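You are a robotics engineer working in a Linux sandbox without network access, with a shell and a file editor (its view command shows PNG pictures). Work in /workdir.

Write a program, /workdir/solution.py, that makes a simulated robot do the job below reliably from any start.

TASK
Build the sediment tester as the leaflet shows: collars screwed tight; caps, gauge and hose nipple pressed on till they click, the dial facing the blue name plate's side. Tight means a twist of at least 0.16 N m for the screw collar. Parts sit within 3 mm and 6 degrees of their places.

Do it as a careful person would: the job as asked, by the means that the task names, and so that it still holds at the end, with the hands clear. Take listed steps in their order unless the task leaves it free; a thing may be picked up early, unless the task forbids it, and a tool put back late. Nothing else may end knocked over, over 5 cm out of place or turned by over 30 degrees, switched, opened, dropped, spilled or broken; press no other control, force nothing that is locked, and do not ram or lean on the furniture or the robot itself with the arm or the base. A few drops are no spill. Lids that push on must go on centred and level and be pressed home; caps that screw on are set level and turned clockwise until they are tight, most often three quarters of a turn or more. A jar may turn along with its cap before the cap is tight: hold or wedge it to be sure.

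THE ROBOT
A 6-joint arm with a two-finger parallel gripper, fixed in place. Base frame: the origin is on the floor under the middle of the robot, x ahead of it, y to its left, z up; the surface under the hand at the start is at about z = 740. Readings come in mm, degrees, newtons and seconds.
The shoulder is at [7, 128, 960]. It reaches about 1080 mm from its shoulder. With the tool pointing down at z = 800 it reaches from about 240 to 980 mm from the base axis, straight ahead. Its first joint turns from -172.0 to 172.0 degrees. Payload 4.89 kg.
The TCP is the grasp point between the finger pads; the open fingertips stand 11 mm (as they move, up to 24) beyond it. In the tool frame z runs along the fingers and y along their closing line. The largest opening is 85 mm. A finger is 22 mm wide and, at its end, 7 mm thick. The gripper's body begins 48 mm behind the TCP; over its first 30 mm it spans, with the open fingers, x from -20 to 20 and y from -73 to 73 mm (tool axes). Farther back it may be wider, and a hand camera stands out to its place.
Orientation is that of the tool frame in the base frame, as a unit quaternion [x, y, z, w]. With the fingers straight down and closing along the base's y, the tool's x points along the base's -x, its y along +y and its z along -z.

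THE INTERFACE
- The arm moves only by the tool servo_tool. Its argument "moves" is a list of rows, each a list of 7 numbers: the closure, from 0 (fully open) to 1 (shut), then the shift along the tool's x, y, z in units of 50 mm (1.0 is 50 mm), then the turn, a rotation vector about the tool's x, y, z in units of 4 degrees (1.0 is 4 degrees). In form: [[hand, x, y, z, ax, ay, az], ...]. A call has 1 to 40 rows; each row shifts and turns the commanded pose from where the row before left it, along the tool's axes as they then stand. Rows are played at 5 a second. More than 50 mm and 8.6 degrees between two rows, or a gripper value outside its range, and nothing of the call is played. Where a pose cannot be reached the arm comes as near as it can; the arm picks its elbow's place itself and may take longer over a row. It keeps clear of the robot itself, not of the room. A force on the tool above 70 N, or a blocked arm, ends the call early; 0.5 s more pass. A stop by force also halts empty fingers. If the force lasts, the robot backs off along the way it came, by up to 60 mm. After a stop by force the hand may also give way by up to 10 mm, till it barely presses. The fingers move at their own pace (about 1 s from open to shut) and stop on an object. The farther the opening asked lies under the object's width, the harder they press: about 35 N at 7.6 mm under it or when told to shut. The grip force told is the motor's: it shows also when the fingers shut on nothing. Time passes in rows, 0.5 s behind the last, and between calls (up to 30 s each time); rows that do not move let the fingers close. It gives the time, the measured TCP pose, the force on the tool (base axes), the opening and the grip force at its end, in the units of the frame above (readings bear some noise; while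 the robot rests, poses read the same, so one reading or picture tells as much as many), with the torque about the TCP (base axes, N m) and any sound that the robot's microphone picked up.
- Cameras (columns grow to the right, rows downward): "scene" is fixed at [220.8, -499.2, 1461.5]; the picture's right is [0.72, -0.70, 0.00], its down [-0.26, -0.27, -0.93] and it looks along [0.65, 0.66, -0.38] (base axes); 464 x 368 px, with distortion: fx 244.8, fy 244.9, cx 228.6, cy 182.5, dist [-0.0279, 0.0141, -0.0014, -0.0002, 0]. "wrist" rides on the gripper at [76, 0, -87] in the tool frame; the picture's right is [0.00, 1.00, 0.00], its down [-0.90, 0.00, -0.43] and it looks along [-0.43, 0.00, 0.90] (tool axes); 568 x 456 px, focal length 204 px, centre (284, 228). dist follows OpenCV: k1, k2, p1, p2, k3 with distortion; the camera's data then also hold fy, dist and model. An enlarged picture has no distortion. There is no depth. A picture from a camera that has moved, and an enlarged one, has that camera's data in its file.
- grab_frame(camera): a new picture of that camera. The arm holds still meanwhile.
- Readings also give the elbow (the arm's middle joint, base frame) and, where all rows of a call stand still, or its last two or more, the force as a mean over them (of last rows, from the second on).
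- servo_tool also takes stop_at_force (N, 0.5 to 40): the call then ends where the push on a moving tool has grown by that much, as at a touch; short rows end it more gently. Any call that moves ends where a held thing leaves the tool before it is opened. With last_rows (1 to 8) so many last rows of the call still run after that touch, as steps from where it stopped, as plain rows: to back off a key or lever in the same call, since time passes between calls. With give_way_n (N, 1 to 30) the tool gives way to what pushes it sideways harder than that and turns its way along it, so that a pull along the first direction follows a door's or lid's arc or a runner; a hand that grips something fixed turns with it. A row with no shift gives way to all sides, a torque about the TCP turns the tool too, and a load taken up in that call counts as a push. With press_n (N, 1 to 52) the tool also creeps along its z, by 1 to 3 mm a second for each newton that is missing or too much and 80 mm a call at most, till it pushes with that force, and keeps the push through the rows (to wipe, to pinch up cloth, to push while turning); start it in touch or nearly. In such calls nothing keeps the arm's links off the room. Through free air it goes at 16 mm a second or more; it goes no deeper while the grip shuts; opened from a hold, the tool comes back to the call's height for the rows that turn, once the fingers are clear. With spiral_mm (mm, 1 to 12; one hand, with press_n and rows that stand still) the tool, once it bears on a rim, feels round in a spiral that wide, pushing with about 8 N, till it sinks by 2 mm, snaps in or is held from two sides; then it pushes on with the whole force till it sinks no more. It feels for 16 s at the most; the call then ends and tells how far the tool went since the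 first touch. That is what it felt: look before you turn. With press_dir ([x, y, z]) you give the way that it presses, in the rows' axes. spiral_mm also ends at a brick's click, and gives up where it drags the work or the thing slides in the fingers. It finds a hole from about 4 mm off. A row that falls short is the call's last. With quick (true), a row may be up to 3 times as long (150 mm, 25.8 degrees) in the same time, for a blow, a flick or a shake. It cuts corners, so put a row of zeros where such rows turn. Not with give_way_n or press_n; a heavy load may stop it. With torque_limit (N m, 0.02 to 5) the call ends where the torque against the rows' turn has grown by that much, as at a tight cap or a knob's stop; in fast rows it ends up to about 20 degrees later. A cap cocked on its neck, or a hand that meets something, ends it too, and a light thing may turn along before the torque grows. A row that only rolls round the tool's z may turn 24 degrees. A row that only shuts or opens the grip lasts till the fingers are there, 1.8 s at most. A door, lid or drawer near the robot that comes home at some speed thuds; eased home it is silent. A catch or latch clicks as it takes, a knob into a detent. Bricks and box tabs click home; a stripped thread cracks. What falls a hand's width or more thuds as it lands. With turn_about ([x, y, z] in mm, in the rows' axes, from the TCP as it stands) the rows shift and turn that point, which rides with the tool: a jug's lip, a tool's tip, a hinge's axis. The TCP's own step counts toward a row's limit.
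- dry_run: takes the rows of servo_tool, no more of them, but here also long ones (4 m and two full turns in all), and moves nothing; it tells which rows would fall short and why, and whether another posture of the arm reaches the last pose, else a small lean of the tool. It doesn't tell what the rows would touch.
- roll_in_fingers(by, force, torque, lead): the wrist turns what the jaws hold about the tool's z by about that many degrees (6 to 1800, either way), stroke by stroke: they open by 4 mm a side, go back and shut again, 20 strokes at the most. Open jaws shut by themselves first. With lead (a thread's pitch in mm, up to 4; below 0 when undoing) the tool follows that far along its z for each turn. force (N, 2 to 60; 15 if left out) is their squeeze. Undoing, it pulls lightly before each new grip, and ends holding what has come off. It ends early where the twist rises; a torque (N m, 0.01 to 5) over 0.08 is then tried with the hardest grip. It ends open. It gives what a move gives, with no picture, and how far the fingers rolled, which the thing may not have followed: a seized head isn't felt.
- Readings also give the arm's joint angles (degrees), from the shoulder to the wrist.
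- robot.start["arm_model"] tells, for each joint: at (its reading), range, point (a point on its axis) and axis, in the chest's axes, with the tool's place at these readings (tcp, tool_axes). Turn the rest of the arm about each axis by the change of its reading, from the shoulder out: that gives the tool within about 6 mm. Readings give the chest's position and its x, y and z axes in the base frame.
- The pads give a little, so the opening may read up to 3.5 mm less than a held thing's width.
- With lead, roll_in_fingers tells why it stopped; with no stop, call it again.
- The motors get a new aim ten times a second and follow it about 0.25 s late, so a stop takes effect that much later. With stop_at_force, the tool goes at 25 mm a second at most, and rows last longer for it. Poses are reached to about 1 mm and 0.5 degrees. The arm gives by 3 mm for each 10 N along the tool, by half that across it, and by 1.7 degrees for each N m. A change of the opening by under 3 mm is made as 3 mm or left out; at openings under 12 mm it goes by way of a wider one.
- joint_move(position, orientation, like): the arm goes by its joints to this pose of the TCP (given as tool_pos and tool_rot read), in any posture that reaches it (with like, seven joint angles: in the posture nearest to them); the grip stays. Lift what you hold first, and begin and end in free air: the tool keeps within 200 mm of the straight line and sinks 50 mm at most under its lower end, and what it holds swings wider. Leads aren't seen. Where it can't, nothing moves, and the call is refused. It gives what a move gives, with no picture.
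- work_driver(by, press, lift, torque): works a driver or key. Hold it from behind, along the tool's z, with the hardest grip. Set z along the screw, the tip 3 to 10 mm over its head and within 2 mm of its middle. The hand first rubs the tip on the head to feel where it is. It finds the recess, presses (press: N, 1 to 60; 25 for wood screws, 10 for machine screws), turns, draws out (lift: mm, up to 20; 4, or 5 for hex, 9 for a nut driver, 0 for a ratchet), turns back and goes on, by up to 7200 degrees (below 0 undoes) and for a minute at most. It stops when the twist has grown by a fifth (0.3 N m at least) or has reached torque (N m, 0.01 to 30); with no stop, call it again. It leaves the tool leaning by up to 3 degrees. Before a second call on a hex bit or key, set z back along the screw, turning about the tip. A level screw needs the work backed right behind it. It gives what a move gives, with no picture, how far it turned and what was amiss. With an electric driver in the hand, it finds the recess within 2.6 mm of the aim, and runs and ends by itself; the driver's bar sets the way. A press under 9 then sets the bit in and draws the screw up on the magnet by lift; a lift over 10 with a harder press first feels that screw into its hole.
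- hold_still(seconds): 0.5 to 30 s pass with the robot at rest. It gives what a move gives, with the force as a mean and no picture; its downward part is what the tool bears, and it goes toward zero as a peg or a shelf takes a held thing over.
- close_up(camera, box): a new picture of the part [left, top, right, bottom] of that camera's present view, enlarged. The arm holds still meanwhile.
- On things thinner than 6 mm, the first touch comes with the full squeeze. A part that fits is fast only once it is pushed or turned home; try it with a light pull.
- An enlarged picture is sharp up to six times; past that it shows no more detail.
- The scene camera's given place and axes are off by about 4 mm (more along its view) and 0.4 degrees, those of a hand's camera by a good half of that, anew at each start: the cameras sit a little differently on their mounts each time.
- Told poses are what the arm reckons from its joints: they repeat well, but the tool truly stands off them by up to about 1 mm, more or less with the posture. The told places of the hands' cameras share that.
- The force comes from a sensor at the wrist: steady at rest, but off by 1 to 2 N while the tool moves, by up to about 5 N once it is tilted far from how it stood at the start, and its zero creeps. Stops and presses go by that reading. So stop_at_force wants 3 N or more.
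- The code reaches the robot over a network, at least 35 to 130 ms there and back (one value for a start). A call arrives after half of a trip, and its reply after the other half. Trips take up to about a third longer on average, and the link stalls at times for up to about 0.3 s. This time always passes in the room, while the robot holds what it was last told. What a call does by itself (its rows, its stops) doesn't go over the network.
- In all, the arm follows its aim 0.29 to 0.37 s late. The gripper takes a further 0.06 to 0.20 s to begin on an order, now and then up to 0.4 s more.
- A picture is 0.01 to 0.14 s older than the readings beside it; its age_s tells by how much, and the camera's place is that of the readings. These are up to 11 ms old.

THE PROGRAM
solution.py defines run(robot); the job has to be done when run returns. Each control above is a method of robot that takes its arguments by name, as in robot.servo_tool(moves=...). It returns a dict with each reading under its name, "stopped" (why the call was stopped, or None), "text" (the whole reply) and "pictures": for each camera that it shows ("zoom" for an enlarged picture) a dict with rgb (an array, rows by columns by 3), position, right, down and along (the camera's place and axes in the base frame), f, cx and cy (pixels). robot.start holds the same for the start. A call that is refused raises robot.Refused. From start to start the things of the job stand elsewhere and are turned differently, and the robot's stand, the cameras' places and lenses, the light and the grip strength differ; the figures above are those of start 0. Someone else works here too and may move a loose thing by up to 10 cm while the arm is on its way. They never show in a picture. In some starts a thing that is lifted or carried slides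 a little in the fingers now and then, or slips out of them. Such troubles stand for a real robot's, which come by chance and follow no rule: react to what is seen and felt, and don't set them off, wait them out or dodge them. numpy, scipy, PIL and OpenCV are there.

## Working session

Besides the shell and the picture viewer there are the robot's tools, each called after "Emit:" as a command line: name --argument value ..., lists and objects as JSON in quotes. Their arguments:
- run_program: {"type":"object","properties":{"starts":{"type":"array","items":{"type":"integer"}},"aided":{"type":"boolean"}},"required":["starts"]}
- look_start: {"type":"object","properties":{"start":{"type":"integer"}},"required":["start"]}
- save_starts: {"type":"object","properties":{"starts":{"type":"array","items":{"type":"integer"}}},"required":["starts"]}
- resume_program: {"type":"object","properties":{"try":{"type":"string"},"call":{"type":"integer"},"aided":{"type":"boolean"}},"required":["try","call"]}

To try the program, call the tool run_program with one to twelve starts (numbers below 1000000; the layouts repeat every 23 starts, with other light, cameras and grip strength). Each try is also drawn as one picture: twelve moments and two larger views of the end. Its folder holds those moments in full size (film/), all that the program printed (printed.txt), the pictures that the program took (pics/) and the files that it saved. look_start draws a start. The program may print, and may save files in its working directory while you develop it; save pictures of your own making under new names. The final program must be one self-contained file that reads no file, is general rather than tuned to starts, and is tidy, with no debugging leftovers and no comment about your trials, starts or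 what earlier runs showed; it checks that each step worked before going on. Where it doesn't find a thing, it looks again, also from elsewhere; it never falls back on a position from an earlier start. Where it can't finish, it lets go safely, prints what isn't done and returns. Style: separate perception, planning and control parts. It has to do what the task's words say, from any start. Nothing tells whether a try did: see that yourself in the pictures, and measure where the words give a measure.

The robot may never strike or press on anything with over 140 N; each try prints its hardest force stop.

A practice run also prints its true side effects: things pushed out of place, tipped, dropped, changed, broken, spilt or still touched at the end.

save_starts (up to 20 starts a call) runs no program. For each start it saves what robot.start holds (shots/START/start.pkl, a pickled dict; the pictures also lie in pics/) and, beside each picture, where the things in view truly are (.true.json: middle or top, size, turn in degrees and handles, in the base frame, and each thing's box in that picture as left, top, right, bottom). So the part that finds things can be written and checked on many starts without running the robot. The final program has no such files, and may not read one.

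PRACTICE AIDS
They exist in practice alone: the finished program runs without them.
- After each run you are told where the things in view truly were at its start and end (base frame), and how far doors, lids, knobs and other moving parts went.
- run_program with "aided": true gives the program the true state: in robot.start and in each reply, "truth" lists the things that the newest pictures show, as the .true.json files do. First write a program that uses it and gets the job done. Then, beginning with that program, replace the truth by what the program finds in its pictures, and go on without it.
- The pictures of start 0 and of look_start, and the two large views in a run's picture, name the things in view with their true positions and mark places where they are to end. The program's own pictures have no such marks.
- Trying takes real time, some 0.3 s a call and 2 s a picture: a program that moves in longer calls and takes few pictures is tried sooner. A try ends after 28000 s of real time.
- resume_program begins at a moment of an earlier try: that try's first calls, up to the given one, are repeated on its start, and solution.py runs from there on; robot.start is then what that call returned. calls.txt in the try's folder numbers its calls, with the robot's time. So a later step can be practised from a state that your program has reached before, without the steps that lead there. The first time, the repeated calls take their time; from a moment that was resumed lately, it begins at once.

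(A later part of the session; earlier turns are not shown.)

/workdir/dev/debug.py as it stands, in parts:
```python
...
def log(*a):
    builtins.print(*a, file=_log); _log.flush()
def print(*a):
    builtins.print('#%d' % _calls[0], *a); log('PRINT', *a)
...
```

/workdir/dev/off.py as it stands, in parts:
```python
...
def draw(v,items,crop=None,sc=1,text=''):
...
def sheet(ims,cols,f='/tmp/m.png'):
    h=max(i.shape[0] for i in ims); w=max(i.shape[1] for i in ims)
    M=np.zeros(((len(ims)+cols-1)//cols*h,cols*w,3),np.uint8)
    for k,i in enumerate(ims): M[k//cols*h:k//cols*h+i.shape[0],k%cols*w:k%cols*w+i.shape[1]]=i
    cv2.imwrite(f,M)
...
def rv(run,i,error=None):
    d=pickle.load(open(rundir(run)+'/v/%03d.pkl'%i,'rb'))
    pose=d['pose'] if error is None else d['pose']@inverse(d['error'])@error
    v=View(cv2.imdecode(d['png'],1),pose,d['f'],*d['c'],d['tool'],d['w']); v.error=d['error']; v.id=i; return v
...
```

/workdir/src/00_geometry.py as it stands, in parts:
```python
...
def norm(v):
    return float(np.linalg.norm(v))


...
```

Emit:
run_program --starts '[161,162,163,164,165,166,167,168,169,170,171,172]'

```text
start 161: the program ran to its end; ended at 1448 s after 782 calls; force stops 0; side effects: none; picture: runs/054_start161/film.png
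truly, at the start (base frame, mm): tester manifold middle [603.0, 293.0, 780.0], turned 59.0 degrees; pad support middle [361.0, 628.0, 752.0], turned 85.0 degrees; cotton pad middle [342.0, 446.0, 771.0], turned -43.0 degrees; filter funnel middle [869.0, 109.0, 797.0], turned -44.0 degrees; pad support middle [489.0, 505.0, 758.0], turned -43.0 degrees; cotton pad middle [391.0, 400.0, 771.0], turned -43.0 degrees; filter funnel middle [930.0, 49.0, 797.0], turned -44.0 degrees; pad support middle [584.0, 492.0, 752.0], turned 77.0 degrees; cotton pad middle [441.0, 353.0, 771.0], turned -43.0 degrees; filter funnel middle [991.0, -10.0, 797.0], turned -44.0 degrees; screw collar middle [819.0, 57.0, 774.0], turned -44.0 degrees; dust cap middle [391.0, 499.0, 766.0], turned -43.0 degrees; screw collar middle [880.0, -2.0, 774.0], turned -44.0 degrees; dust cap middle [440.0, 452.0, 766.0], turned -43.0 degrees; screw collar middle [941.0, -62.0, 774.0], turned -44.0 degrees; dust cap middle [490.0, 406.0, 766.0], turned -43.0 degrees
truly, at the end (base frame, mm): tester manifold middle [603.0, 293.0, 780.0], turned 59.0 degrees; filter funnel middle [603.0, 292.0, 863.0], turned -39.0 degrees; filter funnel middle [556.0, 216.0, 863.0], turned -126.0 degrees; filter funnel middle [650.0, 370.0, 863.0], turned -49.0 degrees; screw collar middle [603.0, 293.0, 826.0], turned -4.0 degrees; dust cap middle [650.0, 370.0, 899.0], turned -59.0 degrees; screw collar middle [556.0, 216.0, 825.0], turned -50.0 degrees; dust cap middle [556.0, 216.0, 899.0], turned -59.0 degrees; screw collar middle [650.0, 369.0, 825.0], turned -68.0 degrees; dust cap middle [603.0, 292.0, 899.0], turned -59.0 degrees; vacuum gauge middle [521.0, 157.0, 818.0], turned 59.0 degrees; leaflet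 middle [870.0, 469.0, 873.0], turned -42.0 degrees; pad board middle [440.0, 453.0, 755.0], turned -43.0 degrees
#669 hose nipple: it is no longer where it was
#782 The tester is built.
#782 views 160 real 3104 cpu 184

start 162: the program ran to its end; ended at 1423 s after 708 calls; force stops 0; side effects: none; picture: runs/054_start162/film.png
truly, at the start (base frame, mm): tester manifold middle [728.0, 233.0, 780.0], turned -135.0 degrees; cotton pad middle [327.0, 507.0, 771.0], turned -46.0 degrees; filter funnel middle [924.0, 146.0, 797.0], turned -45.0 degrees; pad support middle [539.0, 569.0, 752.0], turned 41.0 degrees; cotton pad middle [374.0, 459.0, 771.0], turned -46.0 degrees; filter funnel middle [984.0, 86.0, 797.0], turned -45.0 degrees; pad support middle [572.0, 467.0, 752.0], turned -117.0 degrees; cotton pad middle [422.0, 410.0, 771.0], turned -46.0 degrees; filter funnel middle [1044.0, 26.0, 797.0], turned -45.0 degrees; screw collar middle [873.0, 95.0, 774.0], turned -45.0 degrees; dust cap middle [378.0, 558.0, 766.0], turned -46.0 degrees; screw collar middle [933.0, 35.0, 774.0], turned -45.0 degrees; dust cap middle [426.0, 509.0, 766.0], turned -46.0 degrees; screw collar middle [993.0, -25.0, 774.0], turned -45.0 degrees; dust cap middle [473.0, 461.0, 766.0], turned -46.0 degrees; vacuum gauge middle [773.0, 6.0, 749.0], turned -168.0 degrees
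truly, at the end (base frame, mm): tester manifold middle [728.0, 233.0, 780.0], turned -135.0 degrees; filter funnel middle [730.0, 233.0, 863.0], turned -31.0 degrees; filter funnel middle [792.0, 296.0, 863.0], turned -7.0 degrees; filter funnel middle [665.0, 170.0, 863.0], turned 143.0 degrees; screw collar middle [665.0, 170.0, 826.0], turned 78.0 degrees; dust cap middle [665.0, 170.0, 899.0], turned -91.0 degrees; screw collar middle [728.0, 233.0, 826.0], turned -29.0 degrees; dust cap middle [792.0, 296.0, 899.0], turned -76.0 degrees; screw collar middle [792.0, 296.0, 826.0], turned -176.0 degrees; dust cap middle [730.0, 233.0, 899.0], turned -61.0 degrees; vacuum gauge middle [841.0, 344.0, 818.0], turned -136.0 degrees; hose nipple middle [616.0, 122.0, 810.0], turned -121.0 degrees; leaflet middle [937.0, 452.0, 873.0], turned -46.0 degrees; funnel board middle [933.0, 35.0, 750.0], turned -45.0 degrees
#278 screw collar: it is not in the fingers
#708 The tester is built.
#708 views 163 real 2558 cpu 137

start 163: the program ran to its end; ended at 1176 s after 580 calls; force stops 0; side effects: none; picture: runs/054_start163/film.png
truly, at the start (base frame, mm): tester manifold middle [559.0, 346.0, 780.0], turned 57.0 degrees; pad support middle [353.0, 721.0, 752.0], turned 79.0 degrees; cotton pad middle [259.0, 533.0, 771.0], turned -49.0 degrees; filter funnel middle [818.0, 182.0, 797.0], turned -45.0 degrees; pad support middle [412.0, 575.0, 758.0], turned -49.0 degrees; cotton pad middle [303.0, 481.0, 771.0], turned -49.0 degrees; filter funnel middle [878.0, 122.0, 797.0], turned -45.0 degrees; pad support middle [509.0, 555.0, 752.0], turned 73.0 degrees; cotton pad middle [347.0, 430.0, 771.0], turned -49.0 degrees; filter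 funnel middle [938.0, 62.0, 797.0], turned -45.0 degrees; screw collar middle [767.0, 131.0, 774.0], turned -45.0 degrees; dust cap middle [314.0, 580.0, 766.0], turned -49.0 degrees; screw collar middle [827.0, 71.0, 774.0], turned -45.0 degrees; dust cap middle [358.0, 528.0, 766.0], turned -49.0 degrees; screw collar middle [887.0, 11.0, 774.0], turned -45.0 degrees; dust cap middle [402.0, 477.0, 766.0], turned -49.0 degrees
truly, at the end (base frame, mm): tester manifold middle [559.0, 346.0, 780.0], turned 57.0 degrees; filter funnel middle [560.0, 346.0, 863.0], turned -16.0 degrees; filter funnel middle [510.0, 271.0, 863.0], turned -33.0 degrees; filter funnel middle [609.0, 422.0, 863.0], turned 80.0 degrees; screw collar middle [559.0, 346.0, 826.0], turned -30.0 degrees; dust cap middle [609.0, 422.0, 899.0], turned -81.0 degrees; screw collar middle [510.0, 271.0, 826.0], turned -30.0 degrees; dust cap middle [510.0, 271.0, 899.0], turned -83.0 degrees; screw collar middle [608.0, 422.0, 826.0], turned 0.0 degrees; dust cap middle [560.0, 346.0, 899.0], turned -82.0 degrees; vacuum gauge middle [473.0, 214.0, 818.0], turned 57.0 degrees; leaflet middle [809.0, 527.0, 873.0], turned -45.0 degrees; pad board middle [358.0, 528.0, 755.0], turned -49.0 degrees
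#209 filter funnel: it is no longer where it was
#580 The tester is built.
#580 views 145 real 2128 cpu 127

start 164: the program ran to its end; ended at 2633 s after 1013 calls; force stops 0; side effects: none; picture: runs/054_start164/film.png
truly, at the start (base frame, mm): tester manifold middle [732.0, 296.0, 780.0], turned -109.0 degrees; pad support middle [421.0, 741.0, 752.0], turned -179.0 degrees; cotton pad middle [377.0, 561.0, 771.0], turned -45.0 degrees; filter funnel middle [924.0, 217.0, 797.0], turned -45.0 degrees; pad support middle [527.0, 615.0, 758.0], turned -45.0 degrees; cotton pad middle [425.0, 513.0, 771.0], turned -45.0 degrees; filter funnel middle [984.0, 157.0, 797.0], turned -45.0 degrees; pad support middle [575.0, 567.0, 758.0], turned -45.0 degrees; cotton pad middle [473.0, 465.0, 771.0], turned -45.0 degrees; filter funnel middle [1044.0, 97.0, 797.0], turned -45.0 degrees; screw collar middle [873.0, 166.0, 774.0], turned -45.0 degrees; dust cap middle [428.0, 612.0, 766.0], turned -45.0 degrees; screw collar middle [933.0, 106.0, 774.0], turned -45.0 degrees; dust cap middle [476.0, 564.0, 766.0], turned -45.0 degrees; screw collar middle [993.0, 46.0, 774.0], turned -45.0 degrees; dust cap middle [524.0, 516.0, 766.0], turned -45.0 degrees
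truly, at the end (base frame, mm): tester manifold middle [732.0, 295.0, 780.0], turned -109.0 degrees; filter funnel middle [733.0, 295.0, 863.0], turned -18.0 degrees; filter funnel middle [761.0, 380.0, 863.0], turned 74.0 degrees; filter funnel middle [704.0, 210.0, 863.0], turned -121.0 degrees; screw collar middle [732.0, 295.0, 825.0], turned -90.0 degrees; dust cap middle [704.0, 210.0, 899.0], turned -79.0 degrees; screw collar middle [761.0, 381.0, 826.0], turned -16.0 degrees; dust cap middle [761.0, 380.0, 899.0], turned -64.0 degrees; screw collar middle [703.0, 210.0, 825.0], turned 14.0 degrees; dust cap middle [733.0, 295.0, 899.0], turned -76.0 degrees; vacuum gauge middle [783.0, 445.0, 819.0], turned 62.0 degrees; hose nipple middle [874.0, -38.0, 749.0], turned -99.0 degrees; leaflet middle [866.0, 583.0, 873.0], turned -46.0 degrees; funnel board middle [933.0, 106.0, 750.0], turned -45.0 degrees
#438 dust cap: a move ended early (stopped in row 3: the force on the tool changed by as much as was asked; the commanded pose now lies on the row's line, as far along as the tool got)
#444 dust cap: it is no longer where it was
#561 vacuum gauge: it is no longer where it was
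#591 vacuum gauge: the vacuum gauge does not sit in its place
#814 vacuum gauge: cannot find one
#971 vacuum gauge: cannot find one
#1005 vacuum gauge: cannot make out the port
#1013 Not fitted: vacuum gauge, hose nipple.
#1013 views 451 real 4729 cpu 1138

start 165: the program ran to its end; ended at 1418 s after 671 calls; force stops 0; side effects: none; picture: runs/054_start165/film.png
truly, at the start (base frame, mm): tester manifold middle [685.0, 211.0, 780.0], turned 0.0 degrees; pad support middle [509.0, 581.0, 752.0], turned 70.0 degrees; cotton pad middle [350.0, 382.0, 771.0], turned -33.0 degrees; filter funnel middle [955.0, 17.0, 797.0], turned -55.0 degrees; pad support middle [486.0, 465.0, 758.0], turned -33.0 degrees; cotton pad middle [407.0, 345.0, 771.0], turned -33.0 degrees; filter funnel middle [1004.0, -52.0, 797.0], turned -55.0 degrees; pad support middle [568.0, 479.0, 752.0], turned 113.0 degrees; cotton pad middle [464.0, 308.0, 771.0], turned -33.0 degrees; filter funnel middle [1054.0, -121.0, 797.0], turned -55.0 degrees; screw collar middle [896.0, -24.0, 774.0], turned -55.0 degrees; dust cap middle [389.0, 442.0, 766.0], turned -33.0 degrees; screw collar middle [946.0, -94.0, 774.0], turned -55.0 degrees; dust cap middle [446.0, 405.0, 766.0], turned -33.0 degrees; screw collar middle [995.0, -163.0, 774.0], turned -55.0 degrees; dust cap middle [504.0, 368.0, 766.0], turned -33.0 degrees
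truly, at the end (base frame, mm): tester manifold middle [685.0, 211.0, 780.0], turned 0.0 degrees; filter funnel middle [686.0, 211.0, 863.0], turned 80.0 degrees; filter funnel middle [596.0, 211.0, 863.0], turned 110.0 degrees; filter funnel middle [776.0, 211.0, 863.0], turned 38.0 degrees; screw collar middle [685.0, 211.0, 826.0], turned -30.0 degrees; dust cap middle [776.0, 211.0, 900.0], turned -93.0 degrees; screw collar middle [595.0, 211.0, 826.0], turned -29.0 degrees; dust cap middle [596.0, 211.0, 899.0], turned -48.0 degrees; screw collar middle [775.0, 211.0, 826.0], turned 111.0 degrees; dust cap middle [686.0, 211.0, 899.0], turned -48.0 degrees; vacuum gauge middle [527.0, 210.0, 818.0], turned 1.0 degrees; leaflet middle [912.0, 414.0, 873.0], turned -49.0 degrees
#96 pad support: it is not in the fingers
#152 pad support: it is not in the fingers
#671 The tester is built.
#671 views 169 real 2503 cpu 151

start 166: the program ran to its end; ended at 1271 s after 641 calls; force stops 0; side effects: none; picture: runs/054_start166/film.png
truly, at the start (base frame, mm): tester manifold middle [698.0, 360.0, 780.0], turned -130.0 degrees; pad support middle [359.0, 762.0, 752.0], turned 103.0 degrees; cotton pad middle [339.0, 598.0, 771.0], turned -45.0 degrees; filter funnel middle [884.0, 264.0, 797.0], turned -44.0 degrees; pad support middle [489.0, 652.0, 758.0], turned -45.0 degrees; cotton pad middle [387.0, 550.0, 771.0], turned -45.0 degrees; filter funnel middle [945.0, 204.0, 797.0], turned -44.0 degrees; pad support middle [590.0, 633.0, 752.0], turned -63.0 degrees; cotton pad middle [436.0, 502.0, 771.0], turned -45.0 degrees; filter funnel middle [1006.0, 145.0, 797.0], turned -44.0 degrees; screw collar middle [834.0,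 212.0, 774.0], turned -44.0 degrees; dust cap middle [390.0, 649.0, 766.0], turned -45.0 degrees; screw collar middle [895.0, 153.0, 774.0], turned -44.0 degrees; dust cap middle [438.0, 601.0, 766.0], turned -45.0 degrees; screw collar middle [956.0, 94.0, 774.0], turned -44.0 degrees; dust cap middle [486.0, 553.0, 766.0], turned -45.0 degrees
truly, at the end (base frame, mm): tester manifold middle [698.0, 360.0, 780.0], turned -130.0 degrees; filter funnel middle [698.0, 360.0, 863.0], turned -170.0 degrees; filter funnel middle [756.0, 430.0, 863.0], turned 23.0 degrees; filter funnel middle [641.0, 291.0, 863.0], turned 125.0 degrees; screw collar middle [698.0, 360.0, 825.0], turned -96.0 degrees; dust cap middle [641.0, 291.0, 899.0], turned -85.0 degrees; screw collar middle [756.0, 429.0, 826.0], turned -6.0 degrees; dust cap middle [756.0, 430.0, 900.0], turned -70.0 degrees; screw collar middle [641.0, 291.0, 826.0], turned 96.0 degrees; dust cap middle [698.0, 360.0, 899.0], turned -70.0 degrees; vacuum gauge middle [799.0, 481.0, 818.0], turned -130.0 degrees; hose nipple middle [597.0, 239.0, 810.0], turned -166.0 degrees; leaflet middle [876.0, 607.0, 873.0], turned -47.0 degrees; funnel board middle [895.0, 152.0, 750.0], turned -45.0 degrees
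#542 vacuum gauge: it is no longer where it was
#641 The tester is built.
#641 views 148 real 2468 cpu 143

start 167: the program ran to its end; ended at 1160 s after 586 calls; force stops 0; side effects: none; picture: runs/054_start167/film.png
truly, at the start (base frame, mm): tester manifold middle [656.0, 372.0, 780.0], turned 31.0 degrees; pad support middle [538.0, 696.0, 752.0], turned 15.0 degrees; cotton pad middle [359.0, 572.0, 771.0], turned -52.0 degrees; filter funnel middle [997.0, 182.0, 797.0], turned -66.0 degrees; pad support middle [515.0, 606.0, 758.0], turned -52.0 degrees; cotton pad middle [400.0, 518.0, 771.0], turned -52.0 degrees; filter funnel middle [1032.0, 104.0, 797.0], turned -66.0 degrees; pad support middle [593.0, 503.0, 752.0], turned 56.0 degrees; cotton pad middle [442.0, 465.0, 771.0], turned -52.0 degrees; filter funnel middle [1067.0, 27.0, 797.0], turned -66.0 degrees; screw collar middle [931.0, 152.0, 774.0], turned -66.0 degrees; dust cap middle [416.0, 616.0, 766.0], turned -52.0 degrees; screw collar middle [967.0, 75.0, 774.0], turned -66.0 degrees; dust cap middle [458.0, 562.0, 766.0], turned -52.0 degrees; screw collar middle [1002.0, -3.0, 774.0], turned -66.0 degrees; dust cap middle [499.0, 508.0, 766.0], turned -52.0 degrees
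truly, at the end (base frame, mm): tester manifold middle [656.0, 372.0, 780.0], turned 31.0 degrees; filter funnel middle [657.0, 372.0, 863.0], turned 47.0 degrees; filter funnel middle [579.0, 325.0, 863.0], turned 116.0 degrees; filter funnel middle [734.0, 418.0, 863.0], turned 56.0 degrees; screw collar middle [656.0, 372.0, 826.0], turned -29.0 degrees; dust cap middle [734.0, 418.0, 899.0], turned -96.0 degrees; screw collar middle [580.0, 325.0, 826.0], turned 119.0 degrees; dust cap middle [579.0, 325.0, 899.0], turned -66.0 degrees; screw collar middle [733.0, 419.0, 826.0], turned 66.0 degrees; dust cap middle [657.0, 372.0, 899.0], turned -66.0 degrees; vacuum gauge middle [522.0, 289.0, 818.0], turned 32.0 degrees; hose nipple middle [791.0, 454.0, 810.0], turned 37.0 degrees; leaflet middle [863.0, 604.0, 873.0], turned -43.0 degrees; pad board middle [458.0, 562.0, 755.0], turned -52.0 degrees
#586 The tester is built.
#586 views 139 real 2190 cpu 109

start 168: the program ran to its end; ended at 1311 s after 638 calls; force stops 0; side effects: none; picture: runs/054_start168/film.png
truly, at the start (base frame, mm): tester manifold middle [710.0, 360.0, 780.0], turned -36.0 degrees; pad support middle [445.0, 727.0, 752.0], turned -5.0 degrees; cotton pad middle [323.0, 506.0, 771.0], turned -39.0 degrees; filter funnel middle [936.0, 121.0, 797.0], turned -65.0 degrees; pad support middle [466.0, 576.0, 758.0], turned -39.0 degrees; cotton pad middle [376.0, 464.0, 771.0], turned -39.0 degrees; filter funnel middle [972.0, 44.0, 797.0], turned -65.0 degrees; pad support middle [519.0, 534.0, 758.0], turned -39.0 degrees; cotton pad middle [429.0, 421.0, 771.0], turned -39.0 degrees; filter funnel middle [1008.0, -33.0, 797.0], turned -65.0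 degrees; screw collar middle [871.0, 91.0, 774.0], turned -65.0 degrees; dust cap middle [368.0, 563.0, 766.0], turned -39.0 degrees; screw collar middle [907.0, 14.0, 774.0], turned -65.0 degrees; dust cap middle [421.0, 520.0, 766.0], turned -39.0 degrees; screw collar middle [943.0, -63.0, 774.0], turned -65.0 degrees; dust cap middle [474.0, 478.0, 766.0], turned -39.0 degrees
truly, at the end (base frame, mm): tester manifold middle [710.0, 360.0, 780.0], turned -36.0 degrees; filter funnel middle [711.0, 360.0, 863.0], turned -49.0 degrees; filter funnel middle [639.0, 414.0, 863.0], turned 85.0 degrees; filter funnel middle [784.0, 308.0, 863.0], turned 54.0 degrees; screw collar middle [710.0, 360.0, 825.0], turned -94.0 degrees; dust cap middle [784.0, 308.0, 899.0], turned -90.0 degrees; screw collar middle [638.0, 413.0, 826.0], turned -15.0 degrees; dust cap middle [638.0, 414.0, 900.0], turned -59.0 degrees; screw collar middle [783.0, 307.0, 826.0], turned -48.0 degrees; dust cap middle [711.0, 360.0, 900.0], turned -45.0 degrees; vacuum gauge middle [583.0, 454.0, 818.0], turned -36.0 degrees; hose nipple middle [838.0, 267.0, 810.0], turned -67.0 degrees; leaflet middle [854.0, 545.0, 873.0], turned -43.0 degrees
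#638 The tester is built.
#638 views 143 real 2826 cpu 117

start 169: the program ran to its end; ended at 1226 s after 605 calls; force stops 0; side effects: none; picture: runs/054_start169/film.png
truly, at the start (base frame, mm): tester manifold middle [688.0, 338.0, 780.0], turned 103.0 degrees; cotton pad middle [336.0, 579.0, 771.0], turned -53.0 degrees; filter funnel middle [915.0, 218.0, 797.0], turned -42.0 degrees; pad support middle [493.0, 610.0, 758.0], turned -53.0 degrees; cotton pad middle [377.0, 524.0, 771.0], turned -53.0 degrees; filter funnel middle [979.0, 162.0, 797.0], turned -42.0 degrees; pad support middle [533.0, 555.0, 758.0], turned -53.0 degrees; cotton pad middle [417.0, 469.0, 771.0], turned -53.0 degrees; filter funnel middle [1043.0, 106.0, 797.0], turned -42.0 degrees; screw collar middle [868.0, 164.0, 774.0], turned -42.0 degrees; screw collar middle [931.0, 108.0, 774.0], turned -42.0 degrees; dust cap middle [435.0, 567.0, 766.0], turned -53.0 degrees; screw collar middle [995.0, 52.0, 774.0], turned -42.0 degrees; dust cap middle [475.0, 512.0, 766.0], turned -53.0 degrees; vacuum gauge middle [882.0, -21.0, 749.0], turned -150.0 degrees; hose nipple middle [826.0, 13.0, 749.0], turned -166.0 degrees
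truly, at the end (base frame, mm): tester manifold middle [688.0, 338.0, 780.0], turned 103.0 degrees; filter funnel middle [689.0, 338.0, 863.0], turned -54.0 degrees; filter funnel middle [709.0, 251.0, 863.0], turned 7.0 degrees; filter funnel middle [669.0, 426.0, 863.0], turned 61.0 degrees; screw collar middle [688.0, 338.0, 825.0], turned -100.0 degrees; dust cap middle [668.0, 426.0, 900.0], turned -85.0 degrees; screw collar middle [709.0, 250.0, 825.0], turned -104.0 degrees; dust cap middle [709.0, 251.0, 899.0], turned -86.0 degrees; screw collar middle [668.0, 425.0, 826.0], turned 152.0 degrees; dust cap middle [689.0, 338.0, 899.0], turned -86.0 degrees; vacuum gauge middle [724.0, 184.0, 818.0], turned 104.0 degrees; hose nipple middle [652.0, 492.0, 810.0], turned -120.0 degrees; leaflet middle [882.0, 552.0, 873.0], turned -39.0 degrees
#605 The tester is built.
#605 views 140 real 2363 cpu 121

start 170: the program ran to its end; ended at 1273 s after 642 calls; force stops 0; side effects: none; picture: runs/054_start170/film.png
truly, at the start (base frame, mm): tester manifold middle [711.0, 318.0, 780.0], turned 31.0 degrees; pad support middle [421.0, 660.0, 752.0], turned 109.0 degrees; cotton pad middle [402.0, 450.0, 771.0], turned -40.0 degrees; filter funnel middle [952.0, 176.0, 797.0], turned -49.0 degrees; pad support middle [578.0, 563.0, 752.0], turned 149.0 degrees; cotton pad middle [454.0, 406.0, 771.0], turned -40.0 degrees; filter funnel middle [1007.0, 112.0, 797.0], turned -49.0 degrees; pad support middle [599.0, 471.0, 758.0], turned -40.0 degrees; cotton pad middle [506.0, 362.0, 771.0], turned -40.0 degrees; filter funnel middle [1063.0, 48.0, 797.0], turned -49.0 degrees; screw collar middle [897.0, 129.0, 774.0], turned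 -49.0 degrees; dust cap middle [449.0, 505.0, 766.0], turned -40.0 degrees; screw collar middle [953.0, 65.0, 774.0], turned -49.0 degrees; dust cap middle [500.0, 461.0, 766.0], turned -40.0 degrees; screw collar middle [1008.0, 1.0, 774.0], turned -49.0 degrees; dust cap middle [552.0, 416.0, 766.0], turned -40.0 degrees
truly, at the end (base frame, mm): tester manifold middle [711.0, 318.0, 780.0], turned 31.0 degrees; filter funnel middle [712.0, 318.0, 863.0], turned 166.0 degrees; filter funnel middle [635.0, 271.0, 863.0], turned -50.0 degrees; filter funnel middle [788.0, 365.0, 863.0], turned -150.0 degrees; screw collar middle [711.0, 318.0, 826.0], turned -13.0 degrees; dust cap middle [788.0, 365.0, 899.0], turned -69.0 degrees; screw collar middle [635.0, 271.0, 826.0], turned 107.0 degrees; dust cap middle [635.0, 271.0, 899.0], turned -55.0 degrees; screw collar middle [788.0, 364.0, 825.0], turned 16.0 degrees; dust cap middle [712.0, 318.0, 899.0], turned -54.0 degrees; vacuum gauge middle [576.0, 236.0, 818.0], turned 31.0 degrees; hose nipple middle [847.0, 400.0, 810.0], turned -44.0 degrees; leaflet middle [889.0, 579.0, 873.0], turned -49.0 degrees; pad board middle [500.0, 461.0, 755.0], turned -40.0 degrees
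#642 The tester is built.
#642 views 142 real 2733 cpu 120

start 171: the program ran to its end; ended at 1245 s after 584 calls; force stops 0; side effects: none; picture: runs/054_start171/film.png
truly, at the start (base frame, mm): tester manifold middle [667.0, 380.0, 780.0], turned 139.0 degrees; pad support middle [401.0, 706.0, 752.0], turned -164.0 degrees; cotton pad middle [263.0, 561.0, 771.0], turned -45.0 degrees; filter funnel middle [827.0, 197.0, 797.0], turned -40.0 degrees; pad support middle [413.0, 616.0, 758.0], turned -45.0 degrees; cotton pad middle [311.0, 513.0, 771.0], turned -45.0 degrees; filter funnel middle [892.0, 142.0, 797.0], turned -40.0 degrees; pad support middle [461.0, 568.0, 758.0], turned -45.0 degrees; cotton pad middle [360.0, 465.0, 771.0], turned -45.0 degrees; filter funnel middle [956.0, 87.0, 797.0], turned -40.0 degrees; screw collar middle [780.0, 142.0, 774.0], turned -40.0 degrees; dust cap middle [314.0, 612.0, 766.0], turned -45.0 degrees; screw collar middle [845.0, 87.0, 774.0], turned -40.0 degrees; dust cap middle [362.0, 564.0, 766.0], turned -45.0 degrees; screw collar middle [910.0, 32.0, 774.0], turned -40.0 degrees; dust cap middle [410.0, 517.0, 766.0], turned -45.0 degrees
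truly, at the end (base frame, mm): tester manifold middle [667.0, 380.0, 780.0], turned 139.0 degrees; filter funnel middle [667.0, 380.0, 863.0], turned 164.0 degrees; filter funnel middle [736.0, 321.0, 863.0], turned -49.0 degrees; filter funnel middle [599.0, 438.0, 863.0], turned -22.0 degrees; screw collar middle [667.0, 380.0, 825.0], turned -93.0 degrees; dust cap middle [599.0, 438.0, 899.0], turned -71.0 degrees; screw collar middle [735.0, 321.0, 826.0], turned -34.0 degrees; dust cap middle [736.0, 321.0, 899.0], turned -71.0 degrees; screw collar middle [599.0, 439.0, 825.0], turned -95.0 degrees; dust cap middle [667.0, 380.0, 899.0], turned -70.0 degrees; vacuum gauge middle [787.0, 276.0, 818.0], turned 139.0 degrees; hose nipple middle [548.0, 483.0, 810.0], turned -112.0 degrees; leaflet middle [872.0, 477.0, 873.0], turned -49.0 degrees
#584 The tester is built.
#584 views 144 real 2523 cpu 127

start 172: the program ran to its end; ended at 1186 s after 616 calls; force stops 0; side effects: none; picture: runs/054_start172/film.png
truly, at the start (base frame, mm): tester manifold middle [661.0, 226.0, 780.0], turned 14.0 degrees; pad support middle [441.0, 637.0, 752.0], turned 20.0 degrees; cotton pad middle [338.0, 497.0, 771.0], turned -58.0 degrees; filter funnel middle [917.0, 87.0, 797.0], turned -41.0 degrees; pad support middle [496.0, 516.0, 758.0], turned -58.0 degrees; cotton pad middle [374.0, 439.0, 771.0], turned -58.0 degrees; filter funnel middle [982.0, 32.0, 797.0], turned -41.0 degrees; pad support middle [532.0, 458.0, 758.0], turned -58.0 degrees; cotton pad middle [410.0, 382.0, 771.0], turned -58.0 degrees; filter funnel middle [1046.0, -24.0, 797.0], turned -41.0 degrees; screw collar middle [870.0, 33.0, 774.0], turned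 -41.0 degrees; dust cap middle [399.0, 535.0, 766.0], turned -58.0 degrees; screw collar middle [934.0, -23.0, 774.0], turned -41.0 degrees; dust cap middle [435.0, 477.0, 766.0], turned -58.0 degrees; screw collar middle [999.0, -78.0, 774.0], turned -41.0 degrees; dust cap middle [471.0, 420.0, 766.0], turned -58.0 degrees
truly, at the end (base frame, mm): tester manifold middle [661.0, 226.0, 780.0], turned 14.0 degrees; filter funnel middle [661.0, 226.0, 863.0], turned -41.0 degrees; filter funnel middle [575.0, 204.0, 863.0], turned 108.0 degrees; filter funnel middle [749.0, 249.0, 863.0], turned 114.0 degrees; screw collar middle [661.0, 226.0, 826.0], turned -18.0 degrees; dust cap middle [749.0, 249.0, 899.0], turned -89.0 degrees; screw collar middle [574.0, 204.0, 826.0], turned -9.0 degrees; dust cap middle [575.0, 204.0, 899.0], turned -104.0 degrees; screw collar middle [749.0, 248.0, 826.0], turned 135.0 degrees; dust cap middle [661.0, 226.0, 899.0], turned -88.0 degrees; vacuum gauge middle [508.0, 188.0, 818.0], turned 15.0 degrees; hose nipple middle [815.0, 265.0, 810.0], turned -134.0 degrees; leaflet middle [857.0, 481.0, 873.0], turned -50.0 degrees
#616 The tester is built.
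#616 views 166 real 2332 cpu 140
```

```bash
cd /workdir; grep -n "vacuum gauge" runs/054_start164/log.txt | grep -v "^[0-9]*:SEARCH" | cut -c1-235 | awk -F: '$1<100000' | grep -v "IDENT v[0-9]* P" | head -44
```

```text
59:IDENT v21  [715.  85.] 0.60 vacuum gauge [725.7  67.6 749.2] tilt 88 dir 165 | 0.27 pad support [715.3  66.7 753. ] tilt 180 dir -78 3s
70:CROSS v21 v26 1 0.37 vacuum gauge [725.4  67.6 748.8] tilt 86 dir 164
71:IDENT v26  [721.  66.] 0.60 vacuum gauge [725.2  68.5 749.3] tilt 89 dir 166 | 0.44 pad support [717.1  72.9 753. ] tilt 180 dir -130 2s
72:CROSS v26 v21 2 0.48 vacuum gauge [725.3  68.5 749.2] tilt 89 dir 166 | 0.19 pad support [717.   72.9 753.1] tilt 180 dir -133
768:SEAT 15 vacuum gauge try 1 call 533 21:04:15 cpu 92
769:PLAN 2.0s vacuum gauge [725.3  68.5 749.2] tilt 89 dir 166 hole [12. 16. 42.] [-0.5 -0.5 -0.7] | lean 51 roll 159 open 54 c 5.2 | lean 47 roll -34 open 54 c 5.7
776:SIGHT v131 vacuum gauge [725.1  68.3 749.2] tilt 88 dir 166 d [-0.15 -0.14 -0.15] rot 0.6 m 0.52
784:HAND v132 vacuum gauge [12.31 15.14 42.38] d [ 0.89 -0.27  0.36] rot [1.8 0.3 0.1] m 0.79
799:SEAT 15 vacuum gauge try 2 call 557 21:05:29 cpu 95
800:PLAN 0.3s vacuum gauge [910.8  27.8 780.8] tilt 0 dir 105 seat [ 4. -0. 47.] [-0.1  0.  -1. ] | lean 8 roll 70 open 32 c 1.4 | lean 8 roll -40 open 32 c 5.1
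806:LOSE vacuum gauge [910.8  27.8 780.8] tilt 0 dir 105
807:SIGHT v134 vacuum gauge [910.8  27.8 780.8] tilt 0 dir 105 d [0. 0. 0.] rot 0.0 m 0.28
808:PRINT vacuum gauge: it is no longer where it was
810:SEAT 15 vacuum gauge try 3 call 562 21:05:43 cpu 96
813:IDENT v135  [911.  28.] 0.34 vacuum gauge [909.6  27.3 781. ] tilt 0 dir -75 1s
817:CROSS v135 v136 5 0.43 vacuum gauge [909.7  26.9 780.4] tilt 2 dir -75 | 0.38 P vacuum gauge [909.6  27.  780.4] tilt 1 dir -75
818:IDENT v136  [922.  22.] 0.45 vacuum gauge [909.5  27.  780.7] tilt 2 dir -75 1s
820:CROSS v136 v135 2 0.44 vacuum gauge [909.7  26.9 780.4] tilt 2 dir -75 | 0.37 P vacuum gauge [909.6  27.  780.4] tilt 1 dir 105
821:PLAN 0.4s vacuum gauge [909.7  26.9 780.4] tilt 2 dir -75 seat [ 4. -0. 47.] [-0.1  0.  -1. ] | lean 6 roll -114 open 32 c 1.3 | lean 8 roll -40 open 32 c 4.6
827:SIGHT v138 vacuum gauge [909.7  26.9 780.4] tilt 2 dir -75 d [0. 0. 0.] rot 0.0 m 0.29
834:HAND v139 vacuum gauge [ 3.8   0.34 46.7 ] d [-0.22  0.45 -0.45] rot [0.1 0.  0.8] m 0.38
850:STAND v140 vacuum gauge [782.66 444.94 799.79] d [ 0.3  -0.45  0.45] axis [0.1 0.1] yaw -118.4 m 0.72
851:INSPECT vacuum gauge off [-0.  0.  0.] tilt 1.7 m 0.00
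854:STAND v141 vacuum gauge [781.69 445.99 799.65] d [-0.67  0.6   0.31] axis [ 0.6 -0.7] yaw -118.9 m 0.67
855:INSPECT vacuum gauge off [-0.  0.  0.] tilt 1.7 m 0.00
856:LOSE vacuum gauge [782.  444.9 819.6] tilt 2 dir -118
857:PRINT vacuum gauge: the vacuum gauge does not sit in its place
859:SEAT 15 vacuum gauge try 4 call 592 21:07:50 cpu 110
862:IDENT v142  [782. 445.] 0.33 vacuum gauge [779.3 439.2 822.1] tilt 38 dir 62 1s
866:CROSS v142 v143 3 0.30 vacuum gauge [782.7 445.6 820.1] tilt 1 dir 62 | 0.26 P vacuum gauge [782.7 445.6 820.1] tilt 1 dir 62
867:IDENT v143  [814. 472.] 0.28 vacuum gauge [783.3 445.9 819.7] tilt 2 dir -118 1s
869:CROSS v143 v142 2 0.28 vacuum gauge [782.9 445.7 820.1] tilt 2 dir -118 | 0.25 P vacuum gauge [782.7 445.6 820.1] tilt 1 dir -118
875:IDENT v145  [649. 129.] 0.19 vacuum gauge [665.8 145.8 749.7] tilt 90 dir 136 2s
881:IDENT v147  [695. 349.] 0.22 vacuum gauge [714.  326.2 749.9] tilt 91 dir 60 2s
885:CROSS v147 v148 4 0.00 P vacuum gauge [713.2 351.8 769.6] tilt 34 dir 66
886:IDENT v148  [721. 362.] 0.14 vacuum gauge [711.1 337.9 757.8] tilt 91 dir 62 1s
899:IDENT v152  [1003.  485.] 0.14 vacuum gauge [1001.4  504.4  749.9] tilt 91 dir -28 1s
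907:IDENT v154  [946. 408.] 0.15 vacuum gauge [966.3 436.1 749.8] tilt 90 dir 135 1s
914:IDENT v156  [675. 255.] 0.25 vacuum gauge [697.  246.8 749.7] tilt 90 dir 103 2s
918:CROSS v156 v157 4 0.14 P vacuum gauge [696.7 269.1 778.9] tilt 159 dir 136 | 0.00 P vacuum gauge [682.8 252.9 762.2] tilt 42 dir 48
926:IDENT v159  [706. 331.] 0.15 vacuum gauge [715.3 322.1 749.9] tilt 91 dir 60 | 0.13 vacuum gauge [712.4 325.4 757.6] tilt 90 dir 57 2s
931:IDENT v160  [729. 314.] 0.11 vacuum gauge [704.1 326.1 757.7] tilt 90 dir 52 1s
977:IDENT v173  [949. 720.] 0.16 vacuum gauge [954.6 736.8 749.9] tilt 91 dir 165 1s
995:IDENT v179  [676. 294.] 0.16 vacuum gauge [699.6 286.1 749.7] tilt 90 dir -97 2s
```

```bash
cd /workdir && cat > /tmp/p2.py <<'E'
import sys; sys.path.insert(0,'/workdir/dev')
from off import *
ims=[]
for i in (131,132,134,135,136,138,139,140,141,142,143):
    v=rv('054_start164',i); ims.append(draw(v,[],sc=.55,text=str(i)))
sheet(ims,4)
E
python3 /tmp/p2.py; sed -n '/^DIAL\|^GAUGE_BODY\|^STEM = /p' src/10*.py; sed -n '/^GAUGE = /,/^NIPPLE/p' src/10*.py; sed -n '/^class Face/,/^class /p' src/10*.py | head -20
```

```text
DIAL = frame((0, 0, 31.7)) @ turn(X, 90)
STEM = Model([Solid([(0, -11), (2.8, -11), (4, -9.8), (4, 0), (6.5, 0), (6.5, 13), (0, 13)], rings=(1,), walls=(2,))],
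GAUGE_BODY = Model([CASE])
GAUGE = Kind(
    "vacuum gauge", Model([CASE] + STEM.solids, STEM.lines),
    [cylinder(20, -9, 9, DIAL), cylinder(8, 0, 12), cylinder(4, -11, 0)], "grey", tilts=(90, -90), is_round=False,
    faces=[Face(DIAL @ frame(9 * Z), 15, True), Face(DIAL @ turn(X, 180) @ frame(9 * Z), 15, False)],
    grips=[Grip(DIAL[:3, 3], carry(turn(Y, a), X), 40, Y, 7.5, (6, 4, 2)) for a in range(0, 360, 15)]
    + [Grip(DIAL[:3, 3], side * Y, 18, Z, 15, (8,)) for side in (-1, 1)]
    + [Grip((0, 0, 5), X, 14, Z, 5, (6, 4), 3), Grip((0, 0, 20.3), Z, 62.6, Y, 3, (6,), 5)])
PARTS = (SUPPORT, PAD, FUNNEL, COLLAR, CAP, GAUGE, NIPPLE)

BENCH_HEIGHT, BOARD_TOP = 740.0, 20.0
PAD_BOARD, FUNNEL_BOARD = board("pad board", 218, 210), board("funnel board", 250, 210)
PEDESTAL = Kind("pedestal", Model([Solid([(0, -10), (9, -10), (9, 0), (0, 0)])]), [cylinder(9, -10, 0)])
# The funnel board has two empty holes on the side that faces the robot; they take the gauge's and the nipple's stems.
HOLE = Kind("hole", Model([Solid([(0, -15), (9, -15), (9, 0), (4.6, 0), (4.6, -12), (0, -12)], rings=(3,))]), [])
HOLES = [frame((x, -72.3, BOARD_TOP)) for x in (-50, 40)]

# The manifold has its origin on the bench, x toward the pump port and the name plate on the -y side.
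STATIONS = [frame((x, 0, 80)) for x in (0, -90, 90)]
PORTS = {GAUGE: frame((-158, 0, 58)), NIPPLE: frame((158, 0, 58))}
PLATE_TOP = 8.0
BOSS_PROFILE = [(0, -30), (9, -30), (9, -22), (22, -18), (22, -2), (20.5, 0), (7.8, 0), (6.7, -1.05), (6.7, -15), (0, -15)]
PORT_PROFILE = [(0, -15), (9.5, -15), (9.5, 0), (5.5, 0), (4.5, -1.1), (4.5, -12), (0, -12)]
BOSS = Kind("station", Model([Solid(BOSS_PROFILE, rings=(4, 5, 6, 7))]), [])
PORT = Kind("port", Model([Solid(PORT_PROFILE, rings=(2, 3, 4))]), [])
PIPE = cylinder(14, -178, 178, frame((0, 0, 34)) @ turn(Y, 90))
MANIFOLD = Kind(
    "manifold",
    Model([Solid(BOSS_PROFILE, rings=(4, 7), pose=pose) for pose in STATIONS]
          + [Solid(PORT_PROFILE, rings=(2, 4), pose=pose) for pose in PORTS.values()],
          rectangle(-180, 180, -45, 45, PLATE_TOP), cores=[PIPE]),
    [box(360, 90, 0, PLATE_TOP), PIPE] + [box(14, 36, 0, 36, x) for x in (-135, 135)]
    + [cylinder(22, -40, 0, pose) for pose in STATIONS] + [cylinder(9.5, -20, 0, pose) for pose in PORTS.values()],
    is_round=False)
NAME_PLATE = np.array([(x, y, PLATE_TOP) for x in range(-90, 91, 4) for y in (-39, -35, -31)], float)
BOARDS = (PAD_BOARD, FUNNEL_BOARD)
FIXTURES = (*BOARDS, MANIFOLD)


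class Thing:
    """Something on the bench, where it was last seen. seat is the place in the tester that it has taken.

    A propped part does not lie in one of its kind's rests; a trusted one was found again just where it had not shown.
    """

    def __init__(self, kind, pose, propped=False):
        self.kind, self.pose, self.seat = kind, pose, None
        self.propped, self.trusted = propped, False

    @property
    def middle(self):
        return carry(self.pose, self.kind.model.middle)

    @property
    def heart(self):
        """The middle of its main block."""
        return carry(self.pose, self.kind.blocks[0].pose[:3, 3])

    @property
    def top(self):
        return carry(self.pose, self.kind.top * Z)

    @property
    def tilt(self):
        return angle_between(self.pose[:3, 2], Z)

    @property
    def blocks(self):
        return [block.moved(self.pose) for block in self.kind.blocks]


class Fitting:
    """How a kind of part goes in. It sits on a base, at a height over that one's origin.

    Measured up from there: where it clears the base and where the close fit begins.
    """

    def __init__(self, base, height, clear, entry):
        self.base, self.height, self.clear, self.entry = base, height, clear, entry


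# In the leaflet's order. A pad is let go where the fingertips meet the support's rim; a collar, on top of its thread.
FITTINGS = {SUPPORT: Fitting(BOSS, 0, 14, 14), PAD: Fitting(SUPPORT, 8.9, 1, 1), FUNNEL: Fitting(SUPPORT, 5.3, 5.5, 5.5),
            COLLAR: Fitting(FUNNEL, -7.3, 82.5, 58), CAP: Fitting(FUNNEL, 66.7, 8.3, 8.3),
            GAUGE: Fitting(PORT, 0, 11, 11), NIPPLE: Fitting(PORT, 0, 11, 11)}
STEMMED, PUSH_FITS, PAD_DROP = (SUPPORT, GAUGE, NIPPLE), (CAP, GAUGE, NIPPLE), 6.5


class Seat:
    """A place for one part. stack holds, by kind, the station, port or hole and what has been put on it."""

    def __init__(self, kind, stack):
        self.kind, self.stack, self.fitting = kind, stack, Fitting(HOLE, 0, 11, 11) if HOLE in stack else FITTINGS[kind]
        self.done, self.tries = False, 0

    @property
    def part(self):
        return self.stack.get(self.kind)

    @property
    def site(self):
        return next(iter(self.stack.values()))

    @property
    def base(self):
        return self.stack[self.fitting.base]

    @property
    def pose(self):
        return placed(self.site.pose, self.base.top + (self.fitting.height - self.base.kind.top) * Z)

    @property
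    def release(self):
        """The pose in which the part is let go."""
        return shifted(self.pose, PAD_DROP * (self.kind is PAD) * Z)

    @property
    def is_ready(self):
        return self.part is None and self.fitting.base in self.stack

    def holds(self, thing):
        """Whether a part sits in this seat well enough to be fastened there."""
        axis = (self.site if self.kind is COLLAR else self).pose[:2, 3]
        return (thing.kind is self.kind and norm(thing.pose[:2, 3] - axis) < 3 + 4 * (self.kind is PAD) and thing.tilt < 6
                and abs(thing.pose[2, 3] - self.pose[2, 3]) < 4 + 4 * (self.kind is COLLAR)
                and (self.kind.is_round or angle_between(thing.pose[:3, 0], self.pose[:3, 0]) < 32))

    def fill(self, thing):
        self.stack[self.kind], thing.seat = thing, self

    def vacate(self):
        self.stack.pop(self.kind).seat, self.done = None, False


def seats_on(manifold):
    """All seats in the order in which they are filled."""
    stations = [{BOSS: Thing(BOSS, manifold.pose @ pose)} for pose in STATIONS]
    ports = {kind: [{PORT: Thing(PORT, manifold.pose @ pose)}] for kind, pose in PORTS.items()}
    return [Seat(kind, stack) for kind in FITTINGS for stack in ports.get(kind, stations)]
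class Face:
    """A round, flat face of a part, with the pose's z pointing out of it. A marked one has over a limit of dark marks."""

    def __init__(self, pose, radius, marked, hole=0.0, limit=0.02):
        grid = np.mgrid[-radius:radius:1.1, -radius:radius:1.1, 0:1].reshape(3, -1).T
        radii = np.linalg.norm(grid, axis=1)
        self.points, self.normal = carry(pose, grid[(radii >= hole) & (radii < radius)]), pose[:3, 2]
        self.marked, self.limit = marked, limit


HUES = ("green", "blue", "amber")


class Kind:
```

View /tmp/m.png

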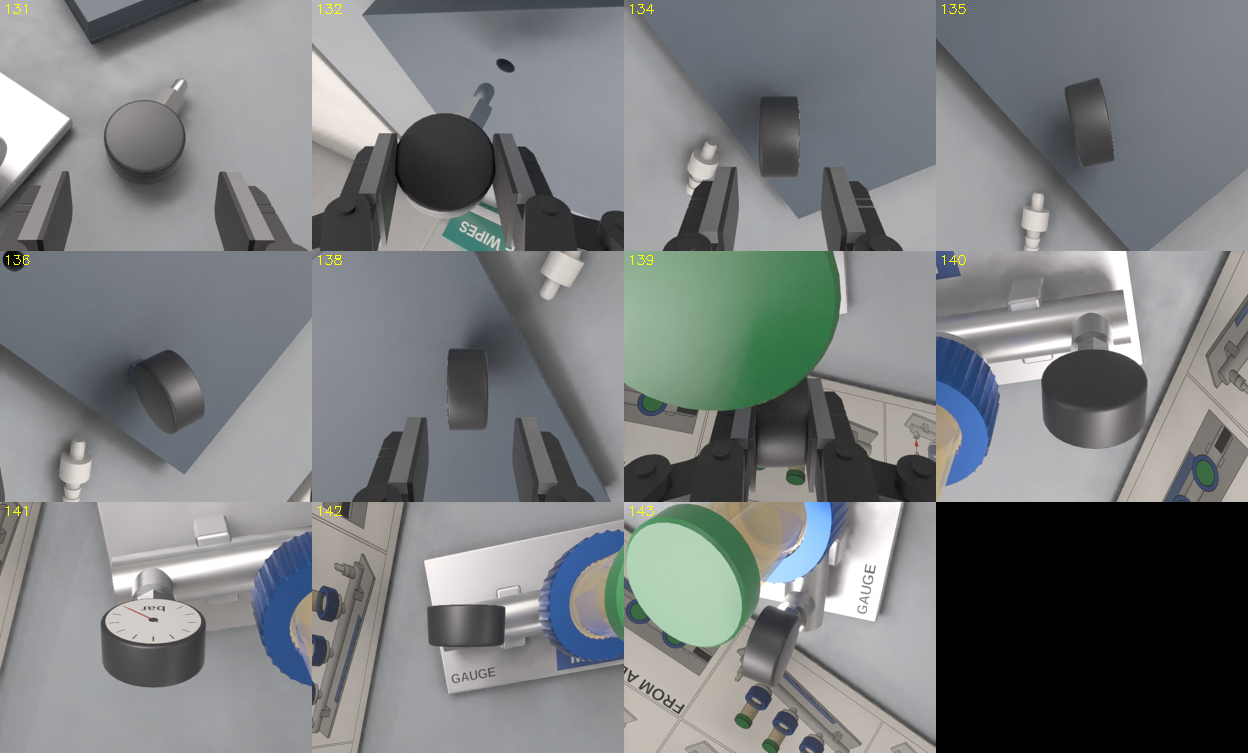

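```bash
cd /workdir && python3 - <<'E'
import glob,re,numpy as np,collections
vec=lambda s:np.array([float(x) for x in s.split()])
ok=collections.defaultdict(list)
for f in sorted(glob.glob('runs/04[4689]_*/log.txt')+glob.glob('runs/05[2-9]*/log.txt')):
    L=open(f).read().split('\n')
    for n,l in enumerate(L):
        m=re.match(r'SIGHT v(\d+) (\w+ \w+) \[(.*?)\] tilt (\d+).* m (\S+)',l)
        if not m: continue
        me=float(m[5]); p=vec(m[3])
        if me>0.33: ok[m[2],int(m[4])<10].append(me); continue
        back=None
        for l2 in L[n+1:n+14]:
            c=re.match(r'CROSS \S+ \S+ \d+ (\S+) (?:P )?'+m[2]+r' \[(.*?)\]',l2)
            if c and np.linalg.norm(vec(c[2])-p)<5: back=c[1]
        if me>0.05 or back: print(f[5:-8],m[1],m[2],'tilt',m[4],'z %.0f'%p[2],me,'BACK' if back else '',back or '')
print({k:np.percentile(v,[0,10,50]).round(2).tolist() for k,v in ok.items() if 'gauge' in k[0] or 'nipple' in k[0]})
E
sed -n '/^class Planner/,$p' src/40*.py; sed -n '/^def resting_poses/,/^def propped/p' src/30*.py
```

```text
044_start5 95 vacuum gauge tilt 0 z 780 0.31  
046_start13 127 vacuum gauge tilt 0 z 780 0.28 BACK 0.41
046_start16 137 vacuum gauge tilt 1 z 780 0.33  
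046_start19 167 vacuum gauge tilt 0 z 781 0.33  
048_start13 53 vacuum gauge tilt 0 z 780 0.22 BACK 0.44
048_start13 57 vacuum gauge tilt 0 z 779 0.33  
048_start15 64 hose nipple tilt 90 z 749 0.07  
049_start131 131 vacuum gauge tilt 1 z 781 0.28 BACK 0.45
049_start132 246 vacuum gauge tilt 1 z 780 0.23 BACK 0.43
049_start134 133 vacuum gauge tilt 0 z 779 0.32  
049_start136 123 vacuum gauge tilt 1 z 780 0.33  
049_start137 126 vacuum gauge tilt 0 z 780 0.29 BACK 0.40
054_start161 133 hose nipple tilt 90 z 749 0.07  
054_start164 134 vacuum gauge tilt 0 z 781 0.28 BACK 0.44
054_start164 138 vacuum gauge tilt 2 z 780 0.29  
054_start166 127 vacuum gauge tilt 1 z 780 0.29 BACK 0.42
054_start166 131 vacuum gauge tilt 0 z 779 0.29  
054_start167 119 vacuum gauge tilt 90 z 750 0.32  
{('vacuum gauge', False): [0.35, 0.4, 0.51], ('vacuum gauge', True): [0.34, 0.35, 0.36], ('hose nipple', False): [0.45, 0.51, 0.59], ('hose nipple', True): [0.55, 0.57, 0.61]}
class Planner:
    """Chooses the next move toward filling a seat."""

    EASY, HARD = 13.0, 26.0

    def __init__(self, scene, linkage):
        self.scene, self.linkage, self.tried = scene, linkage, []

    def room(self, without=None):
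        return Room(self.linkage, self.scene, without)

    @staticmethod
    def seat_places(seat):
        """The seat itself; a gauge may go in somewhat askew, as it is turned true before it is pressed home."""
        angles = np.array([0, -10, 10, -20, 20]) if seat.kind is GAUGE else np.arange(0, 360, 15)
        costs = np.abs(angles) / 10 * (seat.kind is GAUGE)
        return Places([seat.release @ turn(Z, angle) for angle in angles], costs, seat.fitting.clear + HOVER, seat, True)

    @staticmethod
    def holder_places(holder):
        angles = np.arange(0, 360, 15)
        return Places([holder.pose @ turn(Z, angle) for angle in angles], 0 * angles, holder.fitting.clear + HOVER, holder)

    def bench_places(self, thing, rests):
        """Free spots of the bench, with the part in the most upright of these rests and its head toward the robot."""
        scene, base = self.scene, self.linkage.base
        others = [block for other in scene.things if other is not thing for block in other.blocks]
        spots = np.array([(x, y, scene.bench) for x, y, _ in scene.bare]).reshape(-1, 3)
        gaps = np.min([block.distance(spots + 10 * Z) for block in others], 0)
        costs = (np.linalg.norm(spots - thing.middle, axis=1) / 200 + np.abs(np.linalg.norm(spots - base, axis=1) - 650) / 100
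                 + 150 / np.clip(gaps, 1, 150))
        chosen = []
        for i in np.argsort(costs):
            if len(chosen) < 3 and gaps[i] > 60 and norm(spots[i] - thing.middle) > 30 and all(norm(spots[i] - spots[j]) > 70 for j in chosen):
                chosen.append(i)
        poses, pose_costs = [], []
        for i, rest, yaw in itertools.product(chosen, rests, range(0, 360, 20)):
            pose = turn(Z, yaw) @ rest
            pose = shifted(pose, spots[i] - flat(carry(pose, thing.kind.model.middle)))
            cost = costs[i] - costs[chosen[0]] + angle_between(pose[:3, 2], Z) / 30 + 2 * pose[:3, 2] @ unit(flat(spots[i] - base))
            poses += list(pose @ thing.kind.spins[::2])
            pose_costs += [cost + 2] * len(thing.kind.spins[::2])
        return Places(poses, pose_costs, LIFT) if poses else None

    def options(self, seat, thing):
        """The places that a part may be brought to, best first, each with the most that the move may cost."""
        yield self.seat_places(seat), self.EASY + seat.tries
        for holder in self.scene.holders(seat.kind)[::(-1) ** seat.tries]:
            yield thing.tilt > 30 and self.holder_places(holder), self.HARD
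        yield self.seat_places(seat), self.HARD
        for most_tilt in (thing.tilt - 30, thing.tilt + 30):
            yield self.bench_places(thing, [rest for rest in thing.kind.rests if angle_between(rest[:3, 2], Z) < most_tilt]), self.HARD
        yield self.bench_places(thing, [thing.kind.set_down(placed(thing.pose, (0, 0, 0)))]), self.HARD

    def next_transfer(self, seat):
        """A move of a loose part into the seat, or else to where it can be taken better; or None."""
        loose = sorted(self.scene.loose(seat.kind), key=lambda thing: norm(thing.middle - seat.pose[:3, 3]))
        for stage in zip(*(self.options(seat, thing) for thing in loose)):
            for thing, (places, ceiling) in zip(loose, stage):
                transfer = places and plan_transfer(self.room(thing), thing, places, self.tried, ceiling)
                if transfer:
                    return transfer
        return None
def resting_poses(kind, scene, ray):
    """Groups of poses in which a part may rest near a ray: one for each rest on each top, and one for each catch."""
    def yaws(pose):
        return [turn(Z, yaw) for yaw in range(0, 360, 360 if kind.is_round and abs(pose[2, 2]) > 0.999 else 15)]

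    groups = []
    for height, top in scene.tops(ray, scene.of(*FIXTURES), plates_only=True):
        rests = kind.rests + ([frame(kind.perch * Z)] if top is PAD_BOARD and kind.perch is not None else [])
        groups += [[on_ray(kind, frame(height * Z) @ yaw @ rest, ray) for yaw in yaws(rest)] for rest in rests]
    for pose in scene.catches(kind):
        if norm(ray_at(ray, pose[2, 3]) - pose[:3, 3]) < 45:
            groups.append([pose @ yaw for yaw in yaws(pose)])
    return groups


def propped_poses(kind, scene, ray):
```

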